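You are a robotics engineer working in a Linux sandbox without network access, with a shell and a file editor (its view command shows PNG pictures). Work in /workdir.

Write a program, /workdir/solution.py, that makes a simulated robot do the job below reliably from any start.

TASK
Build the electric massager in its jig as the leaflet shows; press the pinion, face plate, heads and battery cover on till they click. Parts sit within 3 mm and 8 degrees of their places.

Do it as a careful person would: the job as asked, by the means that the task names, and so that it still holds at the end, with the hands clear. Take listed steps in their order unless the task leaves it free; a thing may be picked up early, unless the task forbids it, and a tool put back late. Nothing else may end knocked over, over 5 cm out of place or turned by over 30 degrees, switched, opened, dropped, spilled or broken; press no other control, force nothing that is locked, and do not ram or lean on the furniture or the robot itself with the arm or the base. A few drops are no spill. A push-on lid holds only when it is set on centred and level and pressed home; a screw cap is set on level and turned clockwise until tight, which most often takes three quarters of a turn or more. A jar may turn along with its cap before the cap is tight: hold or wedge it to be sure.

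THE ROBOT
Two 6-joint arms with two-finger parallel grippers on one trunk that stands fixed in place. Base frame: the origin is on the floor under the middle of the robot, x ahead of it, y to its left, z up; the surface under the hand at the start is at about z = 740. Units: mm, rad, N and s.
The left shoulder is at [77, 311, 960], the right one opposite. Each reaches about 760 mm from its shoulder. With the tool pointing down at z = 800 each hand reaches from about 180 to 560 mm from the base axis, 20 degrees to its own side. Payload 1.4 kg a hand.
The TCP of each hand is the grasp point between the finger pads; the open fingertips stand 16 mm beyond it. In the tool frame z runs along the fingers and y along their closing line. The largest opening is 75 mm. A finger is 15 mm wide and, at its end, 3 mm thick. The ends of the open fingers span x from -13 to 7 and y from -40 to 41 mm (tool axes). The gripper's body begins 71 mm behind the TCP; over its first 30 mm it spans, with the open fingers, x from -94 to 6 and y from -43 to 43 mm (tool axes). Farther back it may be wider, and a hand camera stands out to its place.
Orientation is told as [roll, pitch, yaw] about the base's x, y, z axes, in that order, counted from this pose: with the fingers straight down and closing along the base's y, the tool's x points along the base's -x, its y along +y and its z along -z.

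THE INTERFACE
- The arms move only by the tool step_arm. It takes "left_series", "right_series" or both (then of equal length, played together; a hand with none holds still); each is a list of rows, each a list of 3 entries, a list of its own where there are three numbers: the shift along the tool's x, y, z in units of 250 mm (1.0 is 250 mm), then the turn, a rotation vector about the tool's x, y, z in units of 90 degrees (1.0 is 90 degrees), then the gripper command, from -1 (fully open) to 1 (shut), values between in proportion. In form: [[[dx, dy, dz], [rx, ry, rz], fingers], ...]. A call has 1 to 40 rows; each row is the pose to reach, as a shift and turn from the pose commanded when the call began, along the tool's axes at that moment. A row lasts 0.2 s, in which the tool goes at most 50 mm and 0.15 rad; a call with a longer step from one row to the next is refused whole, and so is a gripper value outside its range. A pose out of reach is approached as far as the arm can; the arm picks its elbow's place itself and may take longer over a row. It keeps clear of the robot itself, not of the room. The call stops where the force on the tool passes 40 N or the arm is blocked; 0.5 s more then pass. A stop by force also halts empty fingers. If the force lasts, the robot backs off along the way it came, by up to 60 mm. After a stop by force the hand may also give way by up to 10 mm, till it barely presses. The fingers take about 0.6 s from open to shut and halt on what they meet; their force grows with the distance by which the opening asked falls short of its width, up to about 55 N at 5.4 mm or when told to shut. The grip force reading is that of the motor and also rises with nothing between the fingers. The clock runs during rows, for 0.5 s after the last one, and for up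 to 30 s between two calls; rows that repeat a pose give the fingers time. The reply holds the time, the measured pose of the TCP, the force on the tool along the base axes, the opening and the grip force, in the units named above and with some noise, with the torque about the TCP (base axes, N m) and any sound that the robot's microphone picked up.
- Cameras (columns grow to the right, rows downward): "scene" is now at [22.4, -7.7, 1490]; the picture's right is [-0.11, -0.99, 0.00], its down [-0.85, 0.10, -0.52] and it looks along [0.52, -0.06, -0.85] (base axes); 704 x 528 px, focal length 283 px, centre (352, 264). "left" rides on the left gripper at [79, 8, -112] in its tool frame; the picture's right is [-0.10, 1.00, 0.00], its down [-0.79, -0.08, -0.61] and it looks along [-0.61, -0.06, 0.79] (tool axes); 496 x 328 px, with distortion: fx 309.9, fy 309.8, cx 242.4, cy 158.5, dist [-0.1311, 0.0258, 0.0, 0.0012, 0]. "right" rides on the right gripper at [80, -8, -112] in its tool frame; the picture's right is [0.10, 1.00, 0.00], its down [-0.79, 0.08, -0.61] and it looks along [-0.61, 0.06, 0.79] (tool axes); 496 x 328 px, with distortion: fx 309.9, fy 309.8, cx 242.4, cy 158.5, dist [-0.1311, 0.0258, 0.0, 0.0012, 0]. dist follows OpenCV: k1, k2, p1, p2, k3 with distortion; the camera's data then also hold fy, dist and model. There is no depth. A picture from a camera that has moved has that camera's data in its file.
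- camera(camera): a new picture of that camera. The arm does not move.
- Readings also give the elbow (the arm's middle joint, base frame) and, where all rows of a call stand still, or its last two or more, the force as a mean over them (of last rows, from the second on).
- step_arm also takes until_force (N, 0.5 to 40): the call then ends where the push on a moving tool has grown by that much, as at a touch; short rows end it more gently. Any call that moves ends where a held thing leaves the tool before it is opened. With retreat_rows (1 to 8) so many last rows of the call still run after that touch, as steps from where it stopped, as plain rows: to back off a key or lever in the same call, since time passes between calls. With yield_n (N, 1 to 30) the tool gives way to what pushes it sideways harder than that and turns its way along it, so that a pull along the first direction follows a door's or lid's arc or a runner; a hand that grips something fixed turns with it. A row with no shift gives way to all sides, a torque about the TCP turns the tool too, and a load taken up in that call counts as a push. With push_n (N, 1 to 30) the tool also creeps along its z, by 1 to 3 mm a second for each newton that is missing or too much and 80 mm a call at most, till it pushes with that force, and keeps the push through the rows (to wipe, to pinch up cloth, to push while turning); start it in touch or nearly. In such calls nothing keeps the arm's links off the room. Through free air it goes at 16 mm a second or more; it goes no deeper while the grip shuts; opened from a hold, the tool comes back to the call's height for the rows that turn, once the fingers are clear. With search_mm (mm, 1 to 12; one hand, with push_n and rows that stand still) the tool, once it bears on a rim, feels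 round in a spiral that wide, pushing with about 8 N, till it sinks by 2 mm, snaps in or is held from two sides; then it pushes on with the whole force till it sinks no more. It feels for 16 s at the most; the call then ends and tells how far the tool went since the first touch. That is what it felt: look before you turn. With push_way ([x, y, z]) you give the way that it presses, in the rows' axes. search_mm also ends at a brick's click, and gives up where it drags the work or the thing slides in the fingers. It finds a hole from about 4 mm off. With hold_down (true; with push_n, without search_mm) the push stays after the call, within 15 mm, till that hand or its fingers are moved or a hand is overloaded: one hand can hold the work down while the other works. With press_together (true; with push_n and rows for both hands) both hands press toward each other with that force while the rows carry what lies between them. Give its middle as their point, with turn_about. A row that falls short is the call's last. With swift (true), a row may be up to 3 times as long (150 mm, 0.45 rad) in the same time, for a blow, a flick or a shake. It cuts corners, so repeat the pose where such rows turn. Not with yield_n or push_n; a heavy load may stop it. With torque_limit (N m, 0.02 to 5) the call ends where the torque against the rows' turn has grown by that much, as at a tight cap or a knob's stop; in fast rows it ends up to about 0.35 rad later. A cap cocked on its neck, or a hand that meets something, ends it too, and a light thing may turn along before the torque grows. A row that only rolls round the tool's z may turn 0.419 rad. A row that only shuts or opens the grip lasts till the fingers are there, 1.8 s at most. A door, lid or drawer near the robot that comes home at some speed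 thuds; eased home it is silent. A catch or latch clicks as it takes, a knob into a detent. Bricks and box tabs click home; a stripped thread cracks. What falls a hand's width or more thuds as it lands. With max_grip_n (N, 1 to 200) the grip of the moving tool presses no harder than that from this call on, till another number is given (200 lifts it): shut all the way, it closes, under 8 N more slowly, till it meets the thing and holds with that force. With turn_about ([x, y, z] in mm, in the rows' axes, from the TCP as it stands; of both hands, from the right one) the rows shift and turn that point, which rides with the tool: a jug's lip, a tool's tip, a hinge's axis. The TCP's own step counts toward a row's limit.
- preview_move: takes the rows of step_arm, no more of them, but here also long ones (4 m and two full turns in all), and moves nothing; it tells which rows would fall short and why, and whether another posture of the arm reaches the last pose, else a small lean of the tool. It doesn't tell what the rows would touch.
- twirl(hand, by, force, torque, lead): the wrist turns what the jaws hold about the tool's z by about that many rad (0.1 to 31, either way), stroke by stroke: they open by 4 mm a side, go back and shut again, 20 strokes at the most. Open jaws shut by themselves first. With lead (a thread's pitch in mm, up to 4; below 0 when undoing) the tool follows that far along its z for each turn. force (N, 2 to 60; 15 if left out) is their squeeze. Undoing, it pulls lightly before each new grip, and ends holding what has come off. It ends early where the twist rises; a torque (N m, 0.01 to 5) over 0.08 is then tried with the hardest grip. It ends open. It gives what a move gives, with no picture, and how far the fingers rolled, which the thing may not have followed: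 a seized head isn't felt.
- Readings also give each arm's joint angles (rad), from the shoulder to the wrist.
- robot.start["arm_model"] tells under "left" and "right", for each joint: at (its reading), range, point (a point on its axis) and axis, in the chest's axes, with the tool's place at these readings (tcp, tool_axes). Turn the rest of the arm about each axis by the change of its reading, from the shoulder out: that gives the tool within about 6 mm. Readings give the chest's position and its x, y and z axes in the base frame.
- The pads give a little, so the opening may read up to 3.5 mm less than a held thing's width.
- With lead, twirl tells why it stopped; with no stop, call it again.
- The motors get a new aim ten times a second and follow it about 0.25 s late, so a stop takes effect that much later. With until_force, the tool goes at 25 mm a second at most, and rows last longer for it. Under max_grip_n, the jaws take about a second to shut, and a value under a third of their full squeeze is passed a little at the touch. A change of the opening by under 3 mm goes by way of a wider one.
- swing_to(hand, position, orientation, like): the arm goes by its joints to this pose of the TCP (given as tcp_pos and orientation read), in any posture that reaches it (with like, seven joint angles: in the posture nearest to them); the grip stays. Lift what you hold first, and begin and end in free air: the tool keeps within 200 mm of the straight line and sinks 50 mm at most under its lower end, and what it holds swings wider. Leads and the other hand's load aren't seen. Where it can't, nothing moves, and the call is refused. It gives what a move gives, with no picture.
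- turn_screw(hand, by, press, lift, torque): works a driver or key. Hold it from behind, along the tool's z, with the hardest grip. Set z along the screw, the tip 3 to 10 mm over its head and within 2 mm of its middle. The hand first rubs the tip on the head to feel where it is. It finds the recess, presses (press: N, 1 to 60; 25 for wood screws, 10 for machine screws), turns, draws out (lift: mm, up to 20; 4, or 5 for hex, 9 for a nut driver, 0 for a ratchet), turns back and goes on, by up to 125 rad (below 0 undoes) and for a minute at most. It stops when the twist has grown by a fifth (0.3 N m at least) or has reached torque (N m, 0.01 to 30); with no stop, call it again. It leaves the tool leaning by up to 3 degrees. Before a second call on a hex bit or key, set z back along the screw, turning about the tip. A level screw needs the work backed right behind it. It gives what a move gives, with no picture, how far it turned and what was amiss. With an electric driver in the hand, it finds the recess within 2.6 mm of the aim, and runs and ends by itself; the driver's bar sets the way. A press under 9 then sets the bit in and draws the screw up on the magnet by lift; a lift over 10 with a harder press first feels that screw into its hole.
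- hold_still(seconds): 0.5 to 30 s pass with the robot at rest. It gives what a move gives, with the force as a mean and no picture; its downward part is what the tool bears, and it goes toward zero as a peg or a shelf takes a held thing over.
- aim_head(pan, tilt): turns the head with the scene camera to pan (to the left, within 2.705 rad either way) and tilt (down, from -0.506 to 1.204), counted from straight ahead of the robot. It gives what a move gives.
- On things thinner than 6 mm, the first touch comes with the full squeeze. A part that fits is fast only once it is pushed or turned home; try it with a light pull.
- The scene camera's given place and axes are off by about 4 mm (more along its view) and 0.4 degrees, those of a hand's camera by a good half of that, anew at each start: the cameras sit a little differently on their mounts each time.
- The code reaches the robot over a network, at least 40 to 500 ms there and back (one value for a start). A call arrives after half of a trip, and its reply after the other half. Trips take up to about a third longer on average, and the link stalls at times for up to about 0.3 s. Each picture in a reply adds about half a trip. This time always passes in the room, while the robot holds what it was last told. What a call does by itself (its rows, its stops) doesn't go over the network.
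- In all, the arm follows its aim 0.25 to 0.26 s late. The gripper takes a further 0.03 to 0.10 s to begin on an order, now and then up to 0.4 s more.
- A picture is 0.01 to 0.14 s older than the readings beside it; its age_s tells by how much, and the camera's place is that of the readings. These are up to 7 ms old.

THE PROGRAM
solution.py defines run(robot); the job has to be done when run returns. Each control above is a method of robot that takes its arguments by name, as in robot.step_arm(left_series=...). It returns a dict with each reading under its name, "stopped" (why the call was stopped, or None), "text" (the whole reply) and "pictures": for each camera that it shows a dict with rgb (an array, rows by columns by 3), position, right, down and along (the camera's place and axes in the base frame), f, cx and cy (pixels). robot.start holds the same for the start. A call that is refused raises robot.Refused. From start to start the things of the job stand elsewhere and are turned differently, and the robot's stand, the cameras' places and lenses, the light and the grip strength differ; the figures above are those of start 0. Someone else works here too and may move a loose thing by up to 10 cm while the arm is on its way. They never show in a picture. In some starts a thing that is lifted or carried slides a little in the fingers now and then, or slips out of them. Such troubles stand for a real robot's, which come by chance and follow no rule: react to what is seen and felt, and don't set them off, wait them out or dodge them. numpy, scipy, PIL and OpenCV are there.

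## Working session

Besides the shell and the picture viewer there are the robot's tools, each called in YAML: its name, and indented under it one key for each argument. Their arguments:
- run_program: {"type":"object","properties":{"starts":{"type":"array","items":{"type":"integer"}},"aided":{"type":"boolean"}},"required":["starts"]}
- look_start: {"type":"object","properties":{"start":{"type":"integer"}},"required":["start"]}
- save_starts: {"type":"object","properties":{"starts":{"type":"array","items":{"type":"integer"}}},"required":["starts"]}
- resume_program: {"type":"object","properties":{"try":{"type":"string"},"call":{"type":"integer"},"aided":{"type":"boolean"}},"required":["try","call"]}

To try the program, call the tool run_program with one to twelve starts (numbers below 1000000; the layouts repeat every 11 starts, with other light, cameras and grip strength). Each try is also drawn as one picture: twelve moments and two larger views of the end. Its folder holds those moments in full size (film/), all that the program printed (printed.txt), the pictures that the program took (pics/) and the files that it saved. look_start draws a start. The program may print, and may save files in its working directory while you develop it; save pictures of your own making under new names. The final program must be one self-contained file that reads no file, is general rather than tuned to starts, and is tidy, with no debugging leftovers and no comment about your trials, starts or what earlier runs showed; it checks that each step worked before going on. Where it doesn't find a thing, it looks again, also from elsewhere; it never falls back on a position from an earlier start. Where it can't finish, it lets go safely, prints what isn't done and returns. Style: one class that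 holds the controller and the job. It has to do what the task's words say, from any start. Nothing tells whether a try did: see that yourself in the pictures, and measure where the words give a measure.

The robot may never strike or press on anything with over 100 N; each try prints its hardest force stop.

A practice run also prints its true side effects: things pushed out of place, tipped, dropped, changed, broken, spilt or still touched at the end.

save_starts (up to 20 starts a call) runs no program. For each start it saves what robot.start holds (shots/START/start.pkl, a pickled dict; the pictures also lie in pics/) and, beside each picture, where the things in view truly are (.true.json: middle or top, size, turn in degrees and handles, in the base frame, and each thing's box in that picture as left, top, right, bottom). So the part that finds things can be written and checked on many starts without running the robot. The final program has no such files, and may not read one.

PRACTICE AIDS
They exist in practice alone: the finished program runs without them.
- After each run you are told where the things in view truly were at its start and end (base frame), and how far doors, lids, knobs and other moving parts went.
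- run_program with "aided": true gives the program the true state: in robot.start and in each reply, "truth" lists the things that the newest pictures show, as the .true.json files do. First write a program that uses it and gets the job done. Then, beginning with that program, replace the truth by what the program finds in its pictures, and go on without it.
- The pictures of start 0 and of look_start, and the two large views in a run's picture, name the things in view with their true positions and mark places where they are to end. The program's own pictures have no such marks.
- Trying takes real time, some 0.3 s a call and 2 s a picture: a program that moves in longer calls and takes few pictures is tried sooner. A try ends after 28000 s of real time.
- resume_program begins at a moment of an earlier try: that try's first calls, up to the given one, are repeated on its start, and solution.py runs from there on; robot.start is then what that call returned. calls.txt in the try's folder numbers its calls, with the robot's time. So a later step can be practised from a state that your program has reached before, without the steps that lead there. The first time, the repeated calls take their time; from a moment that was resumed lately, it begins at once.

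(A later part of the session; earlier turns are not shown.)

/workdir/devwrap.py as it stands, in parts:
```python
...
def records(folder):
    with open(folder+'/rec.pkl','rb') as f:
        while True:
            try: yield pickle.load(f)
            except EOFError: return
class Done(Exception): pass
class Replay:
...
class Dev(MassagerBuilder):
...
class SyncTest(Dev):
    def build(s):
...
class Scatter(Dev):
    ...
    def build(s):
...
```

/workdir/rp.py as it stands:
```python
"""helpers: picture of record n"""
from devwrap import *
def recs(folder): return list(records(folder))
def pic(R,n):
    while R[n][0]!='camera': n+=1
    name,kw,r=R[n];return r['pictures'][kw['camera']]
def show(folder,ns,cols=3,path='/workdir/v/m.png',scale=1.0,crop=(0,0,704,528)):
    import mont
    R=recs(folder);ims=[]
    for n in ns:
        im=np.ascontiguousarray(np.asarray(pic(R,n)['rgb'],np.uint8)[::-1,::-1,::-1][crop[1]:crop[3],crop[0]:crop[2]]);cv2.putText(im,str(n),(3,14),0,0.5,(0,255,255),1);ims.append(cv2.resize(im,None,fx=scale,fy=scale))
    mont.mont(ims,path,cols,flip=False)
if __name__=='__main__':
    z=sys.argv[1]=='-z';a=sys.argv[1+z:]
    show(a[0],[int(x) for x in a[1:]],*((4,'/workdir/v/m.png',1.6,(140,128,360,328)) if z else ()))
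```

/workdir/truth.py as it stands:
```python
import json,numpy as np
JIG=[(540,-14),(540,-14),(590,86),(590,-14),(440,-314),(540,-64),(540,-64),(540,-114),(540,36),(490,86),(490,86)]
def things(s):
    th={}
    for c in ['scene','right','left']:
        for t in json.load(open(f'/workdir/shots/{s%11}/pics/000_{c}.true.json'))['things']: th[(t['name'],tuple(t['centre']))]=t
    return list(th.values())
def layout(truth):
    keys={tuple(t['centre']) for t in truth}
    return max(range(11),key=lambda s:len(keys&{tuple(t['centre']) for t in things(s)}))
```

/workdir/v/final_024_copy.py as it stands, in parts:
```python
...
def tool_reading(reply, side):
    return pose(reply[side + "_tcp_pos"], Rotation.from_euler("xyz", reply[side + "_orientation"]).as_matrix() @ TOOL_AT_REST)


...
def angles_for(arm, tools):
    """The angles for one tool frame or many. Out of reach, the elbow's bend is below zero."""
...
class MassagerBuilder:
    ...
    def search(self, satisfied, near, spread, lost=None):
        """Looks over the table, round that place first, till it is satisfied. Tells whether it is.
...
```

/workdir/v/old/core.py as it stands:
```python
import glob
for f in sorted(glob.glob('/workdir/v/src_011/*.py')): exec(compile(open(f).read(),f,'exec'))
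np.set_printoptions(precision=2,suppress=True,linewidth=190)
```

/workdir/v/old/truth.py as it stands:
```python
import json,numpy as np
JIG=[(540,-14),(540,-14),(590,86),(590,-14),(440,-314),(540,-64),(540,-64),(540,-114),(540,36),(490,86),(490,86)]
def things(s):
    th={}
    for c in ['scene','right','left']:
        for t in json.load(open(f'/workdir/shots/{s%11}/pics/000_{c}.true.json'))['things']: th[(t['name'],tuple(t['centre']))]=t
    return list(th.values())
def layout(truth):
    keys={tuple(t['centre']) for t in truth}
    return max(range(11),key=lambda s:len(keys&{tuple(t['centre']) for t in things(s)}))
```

```bash
cd /workdir && awk '$1>=268 && $1<=336' runs/026_start72/trace.txt | grep -v -E ' (held|sight|new) ' | cut -c1-150; echo; awk '$1>=126 && $1<=152' runs/026_start68/trace.txt | cut -c1-170; grep -E 'battery cover' runs/026_start75/trace.txt | head -8 | cut -c1-170
```

```text
268 t580 grasp miss [0.81 1.3 3.2 0.42 -0.15 0.11] 
270 t584 grasp miss [0.19 -1.8 -2.0 -0.55 -0.05 -0.12] 
271 t586 gripped 40.6 50.5 
273 t591 SWINGING [-1.1 0.66 0.87 0.18 -0.10 -0.05] 
274 t591 align [1.8 -1.0 19.8 -0.47 0.58 0.25] [0.00 0.00 0.00] 
276 t595 SWINGING [-1.2 0.81 0.63 0.13 -0.02 0.04] 
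277 t595 align [1.2 -0.69 7.6 -0.10 -0.66 -0.08] [0.00 0.00 0.00] 
277 t595 try [-0.66 -0.24 0.00] [0.00 0.00 0.00] 
278 t599 lowered [-0.98 -0.83 2.2] [0.30 -0.40 4.2] 
279 t600 home [-1.0 -0.34 2.0] [-0.30 -1.2 5.4] 
280 t602 pressed [-1.1 -1.2 1.4] [0.40 -0.30 6.5] 4 
280 t602 release 8.0 
284 t606 rests at [-2.8 0.25 2.5 0.34 2.8 -5.0] 0.54 
284 t606 PLAN battery True right 42 [25.0 25.0] 271 [13.4 6.5] 3.0 [494.8 -276.8] [541.2 -100.3] [0.00 0.00] 
288 t619 grasp miss [0.89 1.1 0.92 -0.06 -0.05 -0.11] 
289 t620 gripped 40.9 49.3 
292 t630 align [1.1 -2.8 18.8 0.24 0.11 -0.13] [0.00 0.00 0.00] 
294 t633 align [-0.79 -2.8 8.3 -0.10 -0.26 -0.09] [0.00 0.00 0.00] 
296 t637 align [-0.07 0.44 7.0 0.00 -0.00 0.08] [0.00 0.00 0.00] 
296 t637 try [-0.65 -0.27 0.00] [0.00 0.00 0.00] 
297 t641 lowered [-1.9 -0.08 4.0] [-1.6 -1.6 5.6] 
298 t642 urged [-1.6 -0.12 4.0] [2.9 0.90 6.8] 
299 t643 pressed [-1.7 -0.86 3.5] [-2.0 -0.80 5.0] 4 
300 t643 align [-2.7 0.46 5.0 0.09 0.41 -0.04] [-0.02 0.25 -0.24] 
301 t645 try [1.2 -0.58 0.00] [0.00 0.00 0.00] 
302 t648 lowered [0.94 -0.35 4.2] [-0.90 -0.70 2.7] 
303 t650 urged [1.4 -0.40 0.75] [-0.20 -0.30 5.1] 
304 t651 pressed [1.2 -1.2 0.34] [1.2 0.00 5.9] 4 
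304 t651 release 8.0 
308 t656 rests at [-0.25 0.19 0.70 0.25 -0.13 -0.44] 0.75 
308 t656 PLAN battery cover True right 56 [25.0 25.0] 166 [15.0 8.7] 3.0 [380.1 -399.5] [541.2 -111.3] [0.00 0.00] 
312 t664 grasp miss [0.96 -0.42 -0.48 -0.36 -0.07 0.21] 
313 t666 gripped 54.9 48.9 
315 t671 align [1.9 -3.1 37.8 -0.58 -0.55 -0.22] [0.00 0.00 0.00] 
317 t674 align [-0.29 0.21 25.4 -0.00 0.18 -0.22] [0.00 0.00 0.00] 
317 t674 try [-0.65 -0.26 0.00] [0.00 0.00 0.00] 
318 t680 lowered [0.66 -0.48 2.0] [0.20 -0.80 2.2] 
319 t681 home [0.86 -0.49 1.7] [0.20 -1.3 4.1] 
320 t682 pressed [0.65 -1.1 0.76] [4.0 1.0 9.6] 6 
321 t683 pressed [0.66 -1.8 -0.74] [3.3 -0.50 13.4] 10 
322 t684 pressed [0.13 -1.9 -1.7] [1.8 1.2 16.8] 14 
323 t686 eased [0.53 -0.83 0.84] [-5.2 -1.7 4.6] 
324 t686 align [0.07 -3.4 5.0 0.67 -1.1 0.01] [0.18 -3.3 3.1] 
325 t687 try [-0.69 1.8 0.00] [0.00 0.00 0.00] 
326 t693 lowered [-1.8 0.87 28.2] [0.90 -2.3 11.2] 
327 t693 align [-3.9 1.5 30.3 0.25 -0.22 -0.70] [0.18 -3.3 3.1] 
328 t695 try [1.7 0.89 0.00] [0.00 0.00 0.00] 
329 t700 lowered [1.2 1.6 29.2] [0.50 -3.2 11.7] 
330 t700 align [-0.11 2.3 29.8 1.6 -0.01 -0.28] [0.21 -3.3 3.1] 
331 t702 try [1.7 -0.51 0.00] [0.12 -2.0 0.00] 
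332 t707 lowered [1.3 -1.9 10.5] [-0.90 -0.60 5.2] 
333 t707 align [1.1 1.3 7.1 0.44 0.07 0.25] [0.08 -1.1 1.0] 
334 t708 try [1.1 -2.5 0.00] [-0.15 2.0 0.00] 
335 t714 lowered [2.2 0.09 6.9] [2.9 0.10 5.6] 
336 t715 urged [2.5 0.30 6.7] [3.0 1.0 8.2] 

126 t312 rests at [0.28 -0.15 0.30 -0.01 -0.01 16.2] 0.62 
126 t312 PLAN gear False left 12 [47.0 47.0] False [14.0 14.5] 2.8 [723.9 378.9] [490.0 320.0] [0.00 0.00] 
128 t318 sight gear 0.70 0.33 148 [7.1 4.1 3.7 0.12 0.27 11.8] 
130 t324 sight gear 0.58 0.33 152 [-4.1 -3.7 -2.3 0.09 -0.06 0.58] 
130 t324 grasp miss [-4.4 -3.8 2.5 -0.05 0.11 -0.45] 
132 t330 SWINGING [1.5 0.10 1.5 0.05 -0.12 -0.01] 
133 t330 sight gear 0.57 0.33 144 [7.2 0.86 0.49 0.11 -0.06 15.8] 
133 t330 grasp miss [6.5 -0.89 0.29 -0.04 -0.18 0.13] 
135 t337 sight gear 0.61 0.33 95 [2.7 0.27 -1.3 0.03 -0.11 0.63] 
135 t337 grasp miss [14.5 0.68 12.9 0.12 -2.6 -0.04] 
137 t341 SWINGING [2.0 0.35 1.9 0.06 -0.39 0.03] 
138 t341 sight gear 0.62 0.33 97 [0.94 0.24 -0.23 0.04 -0.11 0.11] 
138 t341 grasp miss [16.3 2.1 12.6 0.19 -2.9 0.25] 
140 t347 sight gear 0.59 0.33 98 [-1.9 0.01 -1.1 0.07 -0.06 1.1] 
140 t347 grasp miss [19.6 2.9 11.8 0.40 -4.4 0.26] 
140 t347 SETBACK the hand doesn't get to the gear 
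143 t353 PLAN gear False left 12 [50.0 50.0] False [9.9 10.7] 2.7 [735.8 380.7] [490.0 320.0] [0.00 0.00] 
145 t357 sight gear 0.76 0.33 146 [-0.39 -0.12 2.9 0.03 0.10 14.6] 
147 t362 sight gear 0.64 0.33 149 [-0.79 -0.55 -0.62 -0.08 -0.04 -0.01] 
147 t362 grasp miss [-2.1 -0.58 -3.4 -0.03 0.21 0.02] 
149 t366 sight gear 0.58 0.33 151 [0.88 0.13 -0.23 -0.09 -0.09 0.05] 
149 t366 grasp miss [1.3 0.21 0.33 0.13 -0.59 -0.02] 
150 t368 gripped 10.6 57.8 
 84 t249 new battery cover [538.3 -304.8] 0.49 [] 
338 t773 PLAN battery cover True right 56 [40.0 40.0] 167 [15.0 8.7] 2.5 [538.3 -304.8] [488.6 38.3] [0.00 0.00] 
341 t784 sight battery cover 0.28 0.48 170 [12.9 0.09 -1.5 -0.23 -0.05 -1.0] 
341 t784 SETBACK the battery cover isn't where it was 
348 t806 FALLEN battery cover [564.3 -297.8 761.9] [-0.00 -0.00 -1.00] 
348 t806 PLAN battery cover False right 56 [44.0 46.0] False [3.9 15.0] 2.0 [564.1 -297.8] [554.4 -294.2] [180.0 90.0] 
350 t819 sight battery cover 0.67 0.42 213 [3.3 1.3 -6.1 0.25 0.35 0.17] 
352 t828 sight battery cover 0.58 0.22 213 [2.2 0.68 -1.2 -0.36 0.57 -0.12] 
```

```bash
cd /workdir && cat > solution.py <<'EOT'
import re
def run(robot):
    print('\n'.join(l for l in robot.start["text"].split('\n') if not re.match('right|chest|head',l)))
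    print(robot.start.get("stopped"))
EOT
python3 rp.py runs/026_start72 296 300 326 333 343 354 2>&1 | tail -3
```

```text
(no output)
```

resume_program:
  try: "024_start68"
  call: 152

```text
start 68: the program ran to its end; ended at 371 s after 0 calls; force stops 0; side effects: none; picture: runs/027_start68/film.png
truly, at the start (base frame, mm): small motor middle [524.0, 222.0, 760.0], turned -76.0 degrees; nylon gear middle [736.0, 376.0, 753.0], turned 104.0 degrees; nylon gear middle [587.0, 309.0, 753.0], turned 170.0 degrees; nylon gear middle [385.0, 62.0, 753.0], turned -16.0 degrees; nylon gear middle [441.0, 270.0, 753.0], turned -8.0 degrees; battery pack middle [509.0, -53.0, 749.0], turned -65.0 degrees; brass pinion middle [699.0, 185.0, 746.0], turned -21.0 degrees; face plate middle [650.0, -95.0, 749.0], turned 134.0 degrees; massage head middle [382.0, -15.0, 752.0], turned -8.0 degrees; massage head middle [546.0, -152.0, 752.0], turned 136.0 degrees; massage head middle [479.0, -120.0, 752.0], turned 33.0 degrees; massage head middle [464.0, 4.0, 752.0], turned 166.0 degrees; battery cover middle [496.0, -286.0, 751.0], turned 23.0 degrees; massager housing middle [590.0, 86.0, 775.0], turned -90.0 degrees
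truly, at the end (base frame, mm): nylon gear middle [738.0, 376.0, 753.0], turned 104.0 degrees; nylon gear middle [572.0, 133.0, 800.0], turned 169.0 degrees; nylon gear middle [609.0, 132.0, 800.0], turned 15.0 degrees; nylon gear middle [609.0, 97.0, 800.0], turned 21.0 degrees; battery pack middle [509.0, -53.0, 749.0], turned -65.0 degrees; switch module middle [650.0, 485.0, 749.0], turned 12.0 degrees; brass pinion middle [591.0, 114.0, 793.0], turned -33.0 degrees; face plate middle [650.0, -95.0, 749.0], turned 134.0 degrees; massage head middle [382.0, -15.0, 752.0], turned -8.0 degrees; massage head middle [546.0, -152.0, 752.0], turned 136.0 degrees; massage head middle [479.0, -120.0, 752.0], turned 33.0 degrees; massage head middle [464.0, 4.0, 752.0], turned 166.0 degrees; battery cover middle [496.0, -286.0, 751.0], turned 23.0 degrees; leaflet middle [892.0, 176.0, 873.0], turned -93.0 degrees; massager housing middle [590.0, 86.0, 775.0], turned -90.0 degrees
time_s: 370.3
left_tcp_pos: [730.6, 373.8, 762.1]
left_orientation: [-0.042, -0.819, -0.136]
left_contact_force: [-0.1, 0.0, 1.1]
left_moment: [0.0, -0.05, -0.02]
left_finger_gap: 23.8
left_grasp_force: 0.0
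left_joint angles: [-0.159, 1.562, 0.0, 0.26, 0.534, 1.316, -0.208]
left_elbow: [340.0, 345.1, 962.8]
left joints allow a turn about the tool's z of: [0.175, 0.0]
None
```

resume_program:
  try: "024_start68"
  call: 160

```text
start 68: the program ran to its end; ended at 392 s after 0 calls; force stops 0; side effects: none; picture: runs/028_start68/film.png
truly, at the start (base frame, mm): small motor middle [524.0, 222.0, 760.0], turned -76.0 degrees; nylon gear middle [736.0, 376.0, 753.0], turned 104.0 degrees; nylon gear middle [587.0, 309.0, 753.0], turned 170.0 degrees; nylon gear middle [385.0, 62.0, 753.0], turned -16.0 degrees; nylon gear middle [441.0, 270.0, 753.0], turned -8.0 degrees; battery pack middle [509.0, -53.0, 749.0], turned -65.0 degrees; brass pinion middle [699.0, 185.0, 746.0], turned -21.0 degrees; face plate middle [650.0, -95.0, 749.0], turned 134.0 degrees; massage head middle [382.0, -15.0, 752.0], turned -8.0 degrees; massage head middle [546.0, -152.0, 752.0], turned 136.0 degrees; massage head middle [479.0, -120.0, 752.0], turned 33.0 degrees; massage head middle [464.0, 4.0, 752.0], turned 166.0 degrees; battery cover middle [496.0, -286.0, 751.0], turned 23.0 degrees; massager housing middle [590.0, 86.0, 775.0], turned -90.0 degrees
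truly, at the end (base frame, mm): nylon gear middle [738.0, 376.0, 753.0], turned 104.0 degrees; nylon gear middle [572.0, 133.0, 800.0], turned 169.0 degrees; nylon gear middle [609.0, 132.0, 800.0], turned 15.0 degrees; nylon gear middle [609.0, 97.0, 800.0], turned 21.0 degrees; battery pack middle [509.0, -53.0, 749.0], turned -65.0 degrees; switch module middle [650.0, 485.0, 749.0], turned 12.0 degrees; brass pinion middle [591.0, 114.0, 793.0], turned -33.0 degrees; face plate middle [650.0, -95.0, 749.0], turned 134.0 degrees; massage head middle [382.0, -15.0, 752.0], turned -8.0 degrees; massage head middle [546.0, -152.0, 752.0], turned 136.0 degrees; massage head middle [479.0, -120.0, 752.0], turned 33.0 degrees; massage head middle [464.0, 4.0, 752.0], turned 166.0 degrees; battery cover middle [496.0, -286.0, 751.0], turned 23.0 degrees; leaflet middle [892.0, 176.0, 873.0], turned -93.0 degrees; massager housing middle [590.0, 86.0, 775.0], turned -90.0 degrees
time_s: 390.4
left_tcp_pos: [692.3, 371.9, 752.1]
left_orientation: [-0.37, -0.728, -0.021]
left_contact_force: [-36.3, -8.1, 12.1]
left_moment: [0.18, -0.08, 0.05]
left_finger_gap: 23.8
left_grasp_force: 0.0
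left_joint angles: [-0.232, 1.508, 0.0, 0.38, 0.62, 1.042, -0.218]
left_elbow: [336.0, 365.1, 975.8]
left joints allow a turn about the tool's z of: [1.745, 0.0]
stops so far: 4
stopped in row 1 (left hand): the arm was blocked (hand on something outside); the commanded pose is now the measured one
stopped in row 1 (left hand): the arm was blocked (hand on something outside); the commanded pose is now the measured one
```

```bash
cd /workdir && cat core.py | head -20; cat > rpl.py <<'EOT'
"""replay a run and print each move in a range: python3 rpl.py RUN a b"""
import sys,os,tempfile
from devwrap import *
class R(Dev):
    out=tempfile.mkdtemp()
    def trace(s,*w,**k):
        if k.get('when',True) and A<=s.robot.n<=B: print('     ',s.robot.n,*map(fmt,w))
    def send(s,arm,aims):
        try: return super().send(arm,aims)
        finally:
            if A<=s.robot.n<=B:
                print(s.robot.n,'t%.1f'%s.reply['time_s'],len(aims),'aim',np.round(arm.aim,3),'lag',np.round((arm.aim-arm.angles)*1000).astype(int),'tcp',s.reply[arm.side+'_tcp_pos'],'F',s.reply[arm.side+'_contact_force'])
            if s.robot.n>B: raise Done('enough')
A,B=int(sys.argv[2]),int(sys.argv[3])
try: R(Replay(sys.argv[1])).build()
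except Done as e: print(e)
EOT
python3 rpl.py runs/026_start68 126 150 | cut -c1-200
```

```text
import glob
for f in sorted(glob.glob('/workdir/src/*.py')): exec(compile(open(f).read(),f,'exec'))
np.set_printoptions(precision=2,suppress=True,linewidth=190)
      126 rests at [0.28 -0.15 0.30 -0.01 -0.01 16.2] 0.62
      126 PLAN gear False left 12 [47.0 47.0] False [14.0 14.5] 2.8 [723.9 378.9] [490.0 320.0] [0.00 0.00]
127 t318.3 19 aim [ 0.1   1.35  0.33  0.69 -0.05 -0.06] lag [  4   8  14 -16   4   6] tcp [721.2, 371.5, 793.4] F [-1.2, -0.4, 1.3]
      128 sight gear 0.70 0.33 148 [7.1 4.1 3.7 0.12 0.27 11.8]
129 t324.1 20 aim [ 0.1   1.56  0.04  0.77 -0.07 -0.07] lag [ -2  21 -29  20  -4  -1] tcp [729.5, 375.1, 758.6] F [-2.5, -0.3, 1.4]
      130 sight gear 0.58 0.33 152 [-4.1 -3.7 -2.3 0.09 -0.06 0.58]
      130 grasp miss [-4.4 -3.8 2.5 -0.05 0.11 -0.45]
131 t330.1 21 aim [ 0.09  1.45  0.25  0.67 -0.06 -0.07] lag [ -6  10  -1  -3 -11  -7] tcp [724.5, 373.2, 760.6] F [-5.3, -1.0, 1.4]
      132 SWINGING [1.5 0.10 1.5 0.05 -0.12 -0.01]
      133 sight gear 0.57 0.33 144 [7.2 0.86 0.49 0.11 -0.06 15.8]
      133 grasp miss [6.5 -0.89 0.29 -0.04 -0.18 0.13]
134 t336.6 21 aim [ 0.09  1.59  0.03  0.81 -0.07 -0.07] lag [ -6  59 -76  38  -9  -7] tcp [720.2, 371.9, 748.4] F [-4.8, -0.2, 5.9]
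      135 sight gear 0.61 0.33 95 [2.7 0.27 -1.3 0.03 -0.11 0.63]
      135 grasp miss [14.5 0.68 12.9 0.12 -2.6 -0.04]
136 t341.3 15 aim [ 0.09  1.6   0.03  0.82 -0.07 -0.07] lag [ -4  67 -66  26 -12 -10] tcp [717.6, 370.4, 746.9] F [-0.3, -0.1, 6.0]
      137 SWINGING [2.0 0.35 1.9 0.06 -0.39 0.03]
      138 sight gear 0.62 0.33 97 [0.94 0.24 -0.23 0.04 -0.11 0.11]
      138 grasp miss [16.3 2.1 12.6 0.19 -2.9 0.25]
139 t346.7 15 aim [ 0.09  1.6   0.03  0.82 -0.07 -0.07] lag [ -4  72 -51  -4 -12  -9] tcp [714.0, 370.1, 748.7] F [-3.6, 1.2, 8.6]
      140 sight gear 0.59 0.33 98 [-1.9 0.01 -1.1 0.07 -0.06 1.1]
      140 grasp miss [19.6 2.9 11.8 0.40 -4.4 0.26]
      140 SETBACK the hand doesn't get to the gear
141 t349.1 2 aim [ 0.1   1.57  0.03  0.88 -0.06 -0.06] lag [ -3  35 -46  54  -4  -1] tcp [714.8, 371.4, 748.7] F [0.8, -0.2, 2.6]
142 t350.5 2 aim [ 0.1   1.57  0.03  0.88 -0.06 -0.06] lag [ -2  37 -38  26  -3   0] tcp [711.1, 370.5, 749.4] F [-3.3, -0.6, 1.2]
143 t353.4 10 aim [ 0.1   1.37  0.19  0.87 -0.06 -0.06] lag [ -2   4 -40  19  -3   0] tcp [706.5, 370.3, 794.8] F [-0.9, 0.1, -1.2]
      143 PLAN gear False left 12 [50.0 50.0] False [9.9 10.7] 2.7 [735.8 380.7] [490.0 320.0] [0.00 0.00]
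144 t357.2 13 aim [ 0.09  1.38  0.29  0.65 -0.07 -0.07] lag [-5 15 -5 -8 -9 -1] tcp [732.7, 372.6, 795.5] F [-7.2, -0.2, -0.2]
      145 sight gear 0.76 0.33 146 [-0.39 -0.12 2.9 0.03 0.10 14.6]
146 t361.6 12 aim [ 0.09  1.44  0.31  0.57 -0.07 -0.07] lag [ -5  25 -21   8 -11  -6] tcp [734.1, 372.8, 764.5] F [-0.8, 0.0, 0.4]
      147 sight gear 0.64 0.33 149 [-0.79 -0.55 -0.62 -0.08 -0.04 -0.01]
      147 grasp miss [-2.1 -0.58 -3.4 -0.03 0.21 0.02]
148 t365.9 13 aim [ 0.09  1.44  0.32  0.56 -0.07 -0.07] lag [ -6  12   7 -20 -13  -5] tcp [731.8, 372.1, 760.7] F [-1.5, 0.9, -0.3]
      149 sight gear 0.58 0.33 151 [0.88 0.13 -0.23 -0.09 -0.09 0.05]
      149 grasp miss [1.3 0.21 0.33 0.13 -0.59 -0.02]
150 t368.1 2 aim [ 0.09  1.44  0.32  0.56 -0.07 -0.07] lag [ -4  12   3 -16  -8  -1] tcp [732.0, 371.8, 760.4] F [-3.0, 0.2, 0.7]
      150 gripped 10.6 57.8
enough
```

```bash
cd /workdir && cat > solution.py <<'EOT'
import re,numpy as np
from scipy.spatial.transform import Rotation as R
def show(tag,r):
    print(tag,' | '.join(l for l in r["text"].split('\n') if not re.match('right|chest|head|left_(mom|fin|gra|elb)|left joints',l))[:420])
def up(robot,r,shifts):
    A=R.from_euler('xyz',r['left_orientation']).as_matrix()@np.diag([-1.,1,-1])
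    return robot.step_arm(left_series=[[(A.T@np.array(s,float)/250).tolist(),[0,0,0],0.36] for s in shifts])
def run(robot):
    r=robot.start
    r=up(robot,r,[(0,0,1),(0,0,3),(0,0,6),(0,0,10)]);show('slow',r)
    r=up(robot,r,[(0,0,10),(0,0,20),(0,0,30)]);show('mid',r)
    r=up(robot,r,[(-10,0,40),(-20,0,60)]);show('bold',r)
    r=up(robot,r,[(-10,0,40),(-20,0,60)]);show('bold',r)
EOT
```

```text
(no output)
```

resume_program:
  try: "024_start68"
  call: 160

```text
start 68: the program ran to its end; ended at 410 s after 4 calls; force stops 1, the hardest at 40 N; side effects: none; picture: runs/029_start68/film.png
truly, at the start (base frame, mm): small motor middle [524.0, 222.0, 760.0], turned -76.0 degrees; nylon gear middle [736.0, 376.0, 753.0], turned 104.0 degrees; nylon gear middle [587.0, 309.0, 753.0], turned 170.0 degrees; nylon gear middle [385.0, 62.0, 753.0], turned -16.0 degrees; nylon gear middle [441.0, 270.0, 753.0], turned -8.0 degrees; battery pack middle [509.0, -53.0, 749.0], turned -65.0 degrees; brass pinion middle [699.0, 185.0, 746.0], turned -21.0 degrees; face plate middle [650.0, -95.0, 749.0], turned 134.0 degrees; massage head middle [382.0, -15.0, 752.0], turned -8.0 degrees; massage head middle [546.0, -152.0, 752.0], turned 136.0 degrees; massage head middle [479.0, -120.0, 752.0], turned 33.0 degrees; massage head middle [464.0, 4.0, 752.0], turned 166.0 degrees; battery cover middle [496.0, -286.0, 751.0], turned 23.0 degrees; massager housing middle [590.0, 86.0, 775.0], turned -90.0 degrees
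truly, at the end (base frame, mm): nylon gear middle [738.0, 376.0, 753.0], turned 104.0 degrees; nylon gear middle [572.0, 133.0, 800.0], turned 169.0 degrees; nylon gear middle [609.0, 132.0, 800.0], turned 15.0 degrees; nylon gear middle [609.0, 97.0, 800.0], turned 21.0 degrees; battery pack middle [509.0, -53.0, 749.0], turned -65.0 degrees; switch module middle [650.0, 485.0, 749.0], turned 12.0 degrees; brass pinion middle [591.0, 114.0, 793.0], turned -33.0 degrees; face plate middle [650.0, -95.0, 749.0], turned 134.0 degrees; massage head middle [382.0, -15.0, 752.0], turned -8.0 degrees; massage head middle [546.0, -152.0, 752.0], turned 136.0 degrees; massage head middle [479.0, -120.0, 752.0], turned 33.0 degrees; massage head middle [464.0, 4.0, 752.0], turned 166.0 degrees; battery cover middle [496.0, -286.0, 751.0], turned 23.0 degrees; leaflet middle [892.0, 176.0, 873.0], turned -93.0 degrees; massager housing middle [590.0, 86.0, 775.0], turned -90.0 degrees
slow time_s: 394.9 | left_tcp_pos: [691.7, 378.3, 752.4] | left_orientation: [-0.625, -0.829, 0.068] | left_contact_force: [-30.1, -8.4, 17.9] | left_joint angles: [-0.298, 1.553, 0.0, 0.382, 0.52, 0.787, -0.22] | stops so far: 5 | stopped in row 4 (left hand): the arm was blocked (hand on something outside); the commanded pose is now the measured one
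mid time_s: 399.8 | left_tcp_pos: [690.8, 376.0, 750.8] | left_orientation: [-0.627, -0.822, 0.066] | left_contact_force: [-34.2, -8.7, 19.7] | left_joint angles: [-0.295, 1.566, 0.0, 0.361, 0.536, 0.787, -0.22] | stops so far: 6, the hardest at 40 N | stopped in row 1 (left hand): the force on the tool passed its limit at 40 N (the readings are from after the stop); the commanded pose is now the measured one
bold time_s: 402.4 | left_tcp_pos: [690.9, 378.2, 751.9] | left_orientation: [-0.627, -0.822, 0.068] | left_contact_force: [-27.3, -7.3, 17.8] | left_joint angles: [-0.298, 1.564, 0.0, 0.36, 0.539, 0.787, -0.22] | left hand out of reach, approached as far as the arm can: row 1 (row 1: joint 3 at its end (1 is at the shoulder); short by 21.0 mm and 0.0 rad) | stops so far: 7, the hardest at 40 N | stopped in row 1 (left ha
bold time_s: 408.2 | left_tcp_pos: [691.1, 376.2, 750.8] | left_orientation: [-0.627, -0.822, 0.066] | left_contact_force: [-32.1, -9.3, 19.1] | left_joint angles: [-0.295, 1.573, 0.0, 0.346, 0.545, 0.787, -0.22] | left hand out of reach, approached as far as the arm can: row 1 (row 1: joint 3 at its end (1 is at the shoulder); short by 21.0 mm and 0.0 rad) | stops so far: 8, the hardest at 40 N | stopped in row 1 (left h
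```

```bash
cd /workdir && cat > solution.py <<'EOT'
import re,numpy as np
from scipy.spatial.transform import Rotation as R
def show(tag,r):
    print(tag,' | '.join(l for l in r["text"].split('\n') if not re.match('right|chest|head|left_(mom|fin|gra|elb)|left joints',l))[:420])
def up(robot,r,shifts):
    A=R.from_euler('xyz',r['left_orientation']).as_matrix()@np.diag([-1.,1,-1])
    return robot.step_arm(left_series=[[(A.T@np.array(s,float)/250).tolist(),[0,0,0],0.36] for s in shifts])
def run(robot):
    r=robot.start
    r=robot.hold_still(seconds=2);show('still',r)
    try:
        r=robot.swing_to(hand='left',position=(np.array(r['left_tcp_pos'])+[-20,0,60]).tolist(),orientation=list(r['left_orientation']),like=list(r['left_joint angles']));show('swing',r)
    except robot.Refused as e: print('refused',e)
    r=robot.hold_still(seconds=2);show('still',r)
    r=up(robot,r,[(-10,0,20),(-20,0,40)]);show('bold',r)
EOT
```

```text
(no output)
```

resume_program:
  try: "024_start68"
  call: 160

```text
start 68: the program ran to its end; ended at 402 s after 4 calls; force stops 0; side effects: none; picture: runs/030_start68/film.png
truly, at the start (base frame, mm): small motor middle [524.0, 222.0, 760.0], turned -76.0 degrees; nylon gear middle [736.0, 376.0, 753.0], turned 104.0 degrees; nylon gear middle [587.0, 309.0, 753.0], turned 170.0 degrees; nylon gear middle [385.0, 62.0, 753.0], turned -16.0 degrees; nylon gear middle [441.0, 270.0, 753.0], turned -8.0 degrees; battery pack middle [509.0, -53.0, 749.0], turned -65.0 degrees; brass pinion middle [699.0, 185.0, 746.0], turned -21.0 degrees; face plate middle [650.0, -95.0, 749.0], turned 134.0 degrees; massage head middle [382.0, -15.0, 752.0], turned -8.0 degrees; massage head middle [546.0, -152.0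, 752.0], turned 136.0 degrees; massage head middle [479.0, -120.0, 752.0], turned 33.0 degrees; massage head middle [464.0, 4.0, 752.0], turned 166.0 degrees; battery cover middle [496.0, -286.0, 751.0], turned 23.0 degrees; massager housing middle [590.0, 86.0, 775.0], turned -90.0 degrees
truly, at the end (base frame, mm): nylon gear middle [738.0, 376.0, 753.0], turned 104.0 degrees; nylon gear middle [572.0, 133.0, 800.0], turned 169.0 degrees; nylon gear middle [609.0, 132.0, 800.0], turned 15.0 degrees; nylon gear middle [609.0, 97.0, 800.0], turned 21.0 degrees; battery pack middle [509.0, -53.0, 749.0], turned -65.0 degrees; switch module middle [650.0, 485.0, 749.0], turned 12.0 degrees; brass pinion middle [591.0, 114.0, 793.0], turned -33.0 degrees; face plate middle [650.0, -95.0, 749.0], turned 134.0 degrees; massage head middle [382.0, -15.0, 752.0], turned -8.0 degrees; massage head middle [546.0, -152.0, 752.0], turned 136.0 degrees; massage head middle [479.0, -120.0, 752.0], turned 33.0 degrees; massage head middle [464.0, 4.0, 752.0], turned 166.0 degrees; battery cover middle [496.0, -286.0, 751.0], turned 23.0 degrees; massager housing middle [590.0, 86.0, 775.0], turned -90.0 degrees; leaflet middle [892.0, 176.0, 873.0], turned -93.0 degrees
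still time_s: 394.9 | left_tcp_pos: [692.8, 373.4, 751.7] | left_orientation: [-0.517, -0.78, 0.028] | left_contact_force: [-21.6, -3.2, 10.2] | left_mean force: [-21.77, -4.17, 10.85] | left_joint angles: [-0.267, 1.552, 0.0, 0.344, 0.588, 0.897, -0.216] | stops so far: 4
swing time_s: 396.6 | left_tcp_pos: [672.4, 369.2, 761.5] | left_orientation: [-0.574, -0.717, 0.016] | left_contact_force: [-14.1, -2.9, 8.3] | left_joint angles: [-0.279, 1.532, 0.0, 0.325, 0.731, 0.84, -0.267] | stops so far: 5 | stopped (left hand): the arm was blocked (hand on something outside); the commanded pose is now the measured one
still time_s: 398.1 | left_tcp_pos: [667.6, 369.9, 752.4] | left_orientation: [-0.712, -0.749, 0.068] | left_contact_force: [-34.8, -10.6, 13.6] | left_mean force: [-34.88, -9.09, 12.21] | left_joint angles: [-0.309, 1.557, 0.0, 0.36, 0.668, 0.71, -0.271] | stops so far: 6 | stopped (left hand): the arm was blocked (hand on something outside); the commanded pose is now the measured one
bold time_s: 400.7 | left_tcp_pos: [667.5, 371.3, 752.9] | left_orientation: [-0.75, -0.764, 0.087] | left_contact_force: [-31.2, -11.6, 17.8] | left_joint angles: [-0.318, 1.559, 0.0, 0.372, 0.644, 0.677, -0.267] | left hand out of reach, approached as far as the arm can: row 1 (row 1: joint 3 at its end (1 is at the shoulder); short by 12.0 mm and 0.0 rad) | stops so far: 7 | stopped in row 1 (left hand): the arm was bl
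```

```bash
cd /workdir && cat > solution.py <<'EOT'
import re,numpy as np
from scipy.spatial.transform import Rotation as R
def show(tag,r):
    print(tag,' | '.join(l for l in r["text"].split('\n') if not re.match('right|chest|head|left_(mom|fin|gra|elb)|left joints',l))[:360])
def run(robot):
    r=robot.start
    p=(np.array(r['left_tcp_pos'])+[-80,0,110]).tolist();o=list(r['left_orientation'])
    for k in range(4):
        try:
            r=robot.swing_to(hand='left',position=p,orientation=o,like=list(r['left_joint angles']));show('swing',r)
            if not r['stopped']: break
        except robot.Refused as e: print('refused',e)
    r=robot.hold_still(seconds=2);show('still',r)
EOT
python3 - <<'EOT'
from devwrap import *
R=list(records('runs/026_start68'))
b=Dev(Replay('runs/026_start68'));arm=b.arms[0]
print(arm.limits.T, arm.lengths)
for n in (127,129,131,134,136,143,146):
    r=R[n][2];print(n,np.round(angles_for(arm,tool_reading(r,'left')),3).tolist(),r['left_joint angles'])
EOT
```

```text
[[-3.02 -1.54  0.02 -1.3  -1.54 -2.06]
 [ 2.58  2.06  2.81  1.78  1.54  2.06]] [264.03 252.23  73.97]
127 [0.098, 1.346, 0.316, 0.705, -0.052, -0.06] [-0.099, 1.347, 0.0, 0.553, 0.468, 1.623, 0.061]
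129 [0.101, 1.535, 0.073, 0.753, -0.061, -0.065] [-0.101, 1.543, 0.0, 0.295, 0.524, 1.63, 0.065]
131 [0.1, 1.44, 0.255, 0.672, -0.054, -0.058] [-0.099, 1.445, 0.0, 0.483, 0.44, 1.625, 0.058]
134 [0.098, 1.527, 0.106, 0.773, -0.058, -0.06] [-0.098, 1.539, 0.0, 0.319, 0.548, 1.63, 0.059]
136 [0.096, 1.532, 0.096, 0.793, -0.055, -0.057] [-0.098, 1.536, 0.0, 0.325, 0.559, 1.625, 0.058]
143 [0.098, 1.363, 0.235, 0.85, -0.053, -0.057] [-0.098, 1.37, 0.0, 0.463, 0.618, 1.625, 0.058]
146 [0.097, 1.412, 0.333, 0.559, -0.059, -0.059] [-0.096, 1.415, 0.0, 0.565, 0.325, 1.63, 0.059]
```

resume_program:
  try: "024_start68"
  call: 160

```text
start 68: the program ran to its end; ended at 405 s after 5 calls; force stops 0; side effects: none; picture: runs/031_start68/film.png
truly, at the start (base frame, mm): small motor middle [524.0, 222.0, 760.0], turned -76.0 degrees; nylon gear middle [736.0, 376.0, 753.0], turned 104.0 degrees; nylon gear middle [587.0, 309.0, 753.0], turned 170.0 degrees; nylon gear middle [385.0, 62.0, 753.0], turned -16.0 degrees; nylon gear middle [441.0, 270.0, 753.0], turned -8.0 degrees; battery pack middle [509.0, -53.0, 749.0], turned -65.0 degrees; brass pinion middle [699.0, 185.0, 746.0], turned -21.0 degrees; face plate middle [650.0, -95.0, 749.0], turned 134.0 degrees; massage head middle [382.0, -15.0, 752.0], turned -8.0 degrees; massage head middle [546.0, -152.0, 752.0], turned 136.0 degrees; massage head middle [479.0, -120.0, 752.0], turned 33.0 degrees; massage head middle [464.0, 4.0, 752.0], turned 166.0 degrees; battery cover middle [496.0, -286.0, 751.0], turned 23.0 degrees; massager housing middle [590.0, 86.0, 775.0], turned -90.0 degrees
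truly, at the end (base frame, mm): nylon gear middle [738.0, 376.0, 753.0], turned 104.0 degrees; nylon gear middle [572.0, 133.0, 800.0], turned 169.0 degrees; nylon gear middle [609.0, 132.0, 800.0], turned 15.0 degrees; nylon gear middle [609.0, 97.0, 800.0], turned 21.0 degrees; battery pack middle [509.0, -53.0, 749.0], turned -65.0 degrees; switch module middle [650.0, 485.0, 749.0], turned 12.0 degrees; brass pinion middle [591.0, 114.0, 793.0], turned -33.0 degrees; face plate middle [650.0, -95.0, 749.0], turned 134.0 degrees; massage head middle [382.0, -15.0, 752.0], turned -8.0 degrees; massage head middle [546.0, -152.0, 752.0], turned 136.0 degrees; massage head middle [479.0, -120.0, 752.0], turned 33.0 degrees; massage head middle [464.0, 4.0, 752.0], turned 166.0 degrees; battery cover middle [496.0, -286.0, 751.0], turned 23.0 degrees; massager housing middle [590.0, 86.0, 775.0], turned -90.0 degrees; leaflet middle [892.0, 176.0, 873.0], turned -93.0 degrees
swing time_s: 393.6 | left_tcp_pos: [652.3, 371.4, 756.7] | left_orientation: [-0.56, -0.602, 0.039] | left_contact_force: [-22.8, -1.9, 12.2] | left_joint angles: [-0.283, 1.515, 0.0, 0.335, 0.841, 0.888, -0.258] | stops so far: 5 | stopped (left hand): the arm was blocked; the commanded pose is now the measured one
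swing time_s: 396.2 | left_tcp_pos: [650.5, 375.2, 754.7] | left_orientation: [-0.864, -0.695, 0.162] | left_contact_force: [-25.2, -8.5, 15.8] | left_joint angles: [-0.349, 1.569, 0.0, 0.36, 0.721, 0.602, -0.253] | stops so far: 6 | stopped (left hand): the arm was blocked (hand on something outside); the commanded pose is now the measured one
swing time_s: 398.8 | left_tcp_pos: [650.3, 376.2, 754.7] | left_orientation: [-0.868, -0.694, 0.166] | left_contact_force: [-24.7, -8.3, 16.4] | left_joint angles: [-0.351, 1.571, 0.0, 0.356, 0.723, 0.599, -0.253] | stops so far: 7 | stopped (left hand): the arm was blocked (hand on something outside); the commanded pose is now the measured one
swing time_s: 401.9 | left_tcp_pos: [650.9, 376.6, 755.0] | left_orientation: [-0.867, -0.696, 0.166] | left_contact_force: [-17.9, -5.6, 15.1] | left_joint angles: [-0.351, 1.576, 0.0, 0.346, 0.724, 0.599, -0.253] | stops so far: 8 | stopped (left hand): the arm was blocked (hand on something outside); the commanded pose is now the measured one
still time_s: 404.5 | left_tcp_pos: [650.1, 376.7, 754.5] | left_orientation: [-0.867, -0.695, 0.166] | left_contact_force: [-25.1, -8.3, 16.8] | left_mean force: [-24.7, -8.46, 15.96] | left_joint angles: [-0.351, 1.574, 0.0, 0.349, 0.726, 0.599, -0.253] | stops so far: 9 | stopped (left hand): the arm was blocked (hand on something outside); the commanded pose i
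```

```bash
cd /workdir && cat > an23.py <<'EOT'
import sys,glob,re,numpy as np
np.set_printoptions(precision=2,suppress=True,linewidth=190)
rows={}
for pat in sys.argv[1:]:
  for d in sorted(glob.glob(pat)):
    try: L=open(d+'/trace.txt').read().split('\n')
    except: continue
    part=None;last=None
    for l in L:
        m=re.search(r'PLAN (.*?) (True|False)',l)
        if m: part=m[1]
        m=re.search(r'(lowered|urged|home|pressed) \[(.*?)\]',l)
        if m: last=[float(x) for x in m[2].split()]
        m=re.search(r'rests at \[(.*)\] (\S+)',l)
        if m: rows.setdefault(part,[]).append((d[5:],l.split()[0],np.array([float(x) for x in m[1].split()]+[float(m[2])]+last)))
for p,r in rows.items():
    a=np.array([x[2] for x in r]);med=np.median(a,0);sd=1.48*np.median(np.abs(a-med),0)
    print(p,len(a),'\n med',med,'\n sd ',sd)
    for x in r:
        z=np.abs(x[2]-med)/np.maximum(sd,[.3,.3,.3,.3,.3,.4,.1,1,1,.3])
        if p in('gear','motor'): z[5]=0
        if z.max()>3.6: print('   ',x[0],x[1],x[2])
EOT
python3 an23.py 'runs/01[7-9]_*' 'runs/02[0-6]_*'; python3 rp.py runs/026_start72 277 284 300 308 >/dev/null
```

```text
motor 45 
 med [ 0.37 -0.34 -0.16  0.2   0.25  0.    0.58 -0.41  0.21 -0.8 ] 
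 sd  [0.31 0.33 0.28 0.78 0.3  0.01 0.07 0.67 0.7  0.62]
    021_start1005 104 [ 0.34 -0.05  1.   -1.8   0.03 -0.02  0.69 -0.75  0.93 -0.49]
    023_start64 70 [-0.62  0.14  0.99 -2.    0.    0.01  0.73 -0.26  0.68 -1.1 ]
gear 176 
 med [ 0.52 -0.36 -0.15 -0.01 -0.05  0.44  0.79  0.15  0.21 -1.4 ] 
 sd  [0.3  0.41 0.33 0.17 0.23 0.61 0.06 0.55 0.66 0.73]
    017_start37 203 [ 0.77  0.24  1.2   0.74 -1.4  -0.68  0.77  0.63  0.93  2.  ]
    017_start42 135 [-0.11 -0.42  0.07  2.1   1.9   6.4   0.73 -0.78 -0.35  1.4 ]
    021_start52 159 [ 0.53 -1.9  -0.46  0.48 -0.18  0.6   0.74  1.1   0.44 -1.6 ]
switch 43 
 med [ 0.31  0.09  0.47 -0.13 -0.21 -0.12  0.7   0.19  0.07 -0.68] 
 sd  [0.49 0.28 0.37 0.33 0.19 0.67 0.04 1.18 0.7  1.21]
    026_start72 284 [-2.8   0.25  2.5   0.34  2.8  -5.    0.54 -1.1  -1.2   1.4 ]
battery 43 
 med [ 0.08  0.    0.48  0.03 -0.03  0.1   0.78  0.1  -0.23 -0.46] 
 sd  [0.47 0.38 0.27 0.47 0.27 0.31 0.07 1.08 1.44 0.95]
```

View /workdir/v/m.png

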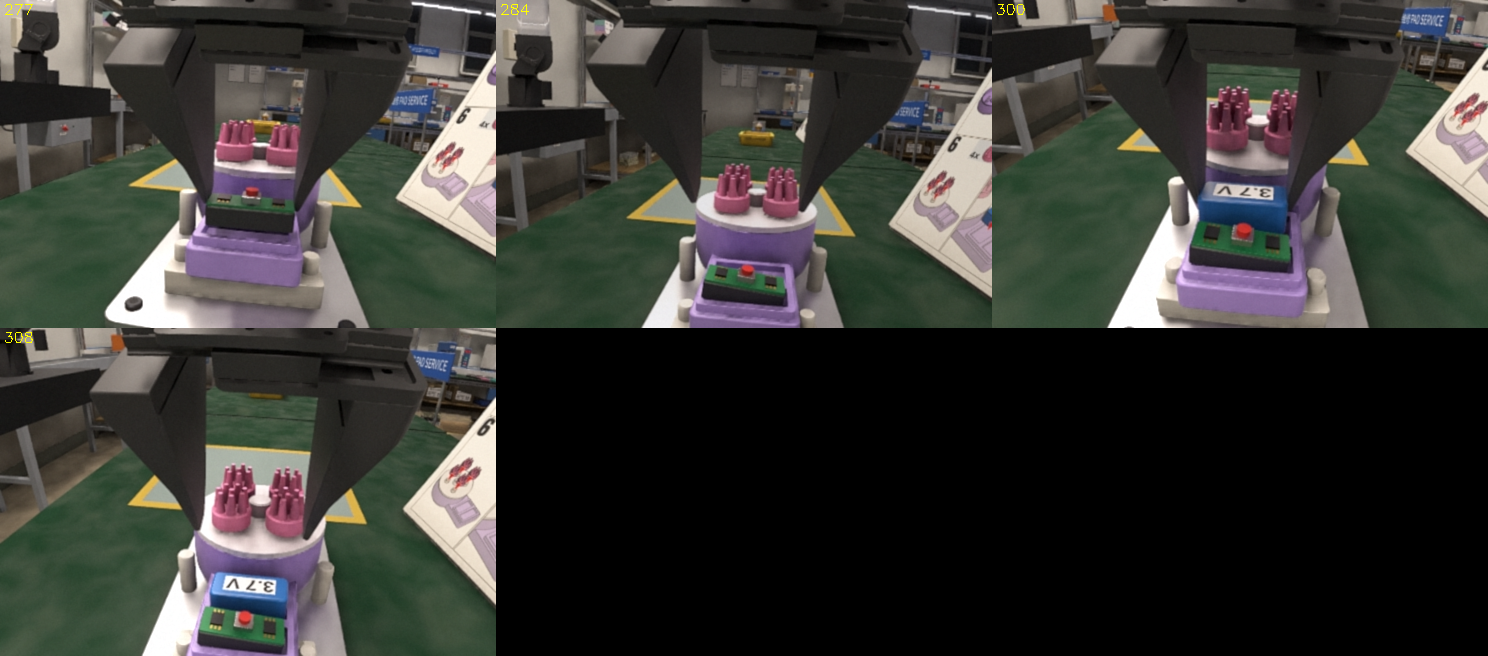

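```bash
cd /workdir && cat ed.py && python3 - <<'EOT'
from devwrap import *
R=list(records('runs/026_start75'))
for n in (348,389,341):
    im=np.asarray(R[n][2]['pictures'][R[n][1]['camera']]['rgb']);m=im.min(-1)>225
    print(n,m.sum(),np.percentile(im[m],[10,50,90],axis=0).tolist())
EOT
grep -h -B0 -A1 'slipped out' runs/0*/trace.txt | grep -c slipped; for d in runs/0*; do [ -f $d/trace.txt ] && grep -H -A1 'slipped out' $d/trace.txt | grep RECOVER | sed 's/.trace.txt//; s/runs.//' ; done | cut -c1-120; ls -d runs/0*_start* | wc -l
```

```text
class Ed:
    def __init__(s,p): s.p='/workdir/src/'+p;s.s=open(s.p).read()
    def rep(s,a,b,n=1):
        assert s.s.count(a)==n,(a,s.s.count(a));s.s=s.s.replace(a,b)
    def between(s,a,b,new):
        assert s.s.count(a)==1,(a,s.s.count(a));i=s.s.index(a);j=s.s.index(b,i);s.s=s.s[:i]+new+s.s[j:]
    def __enter__(s): return s
    def __exit__(s,t,*a):
        if t is None: open(s.p,'w').write(s.s)
348 21671 [[247.0, 252.0, 229.0], [255.0, 255.0, 253.0], [255.0, 255.0, 255.0]]
389 9608 [[252.0, 243.0, 244.0], [255.0, 254.0, 252.0], [255.0, 255.0, 255.0]]
341 5480 [[252.0, 227.0, 234.0], [255.0, 235.0, 255.0], [255.0, 255.0, 255.0]]
9
017_start42-363 t866 RECOVER battery cover 0.00 54.7 [499.3 0.64 896.0] 
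017_start43- 55 t167 RECOVER motor 0.00 22.4 [344.7 232.6 906.8] 
019_start9-124 t364 RECOVER motor 0.00 22.3 [478.7 296.5 888.3] 
020_start48- 53 t164 RECOVER motor 0.00 22.3 [603.6 18.9 916.3] 
020_start51- 58 t156 RECOVER motor 0.00 22.6 [435.6 21.6 896.9] 
021_start1001-107 t248 RECOVER pinion 0.00 9.7 [537.0 14.7 841.5] 
022_start1004-200 t389 RECOVER pinion 0.00 13.3 [607.5 410.6 793.0] 
022_start54- 98 t273 RECOVER pinion 0.00 13.2 [539.9 346.7 761.5] 
023_start55- 81 t211 RECOVER pinion 0.00 10.1 [628.4 223.0 880.5] 
112
```

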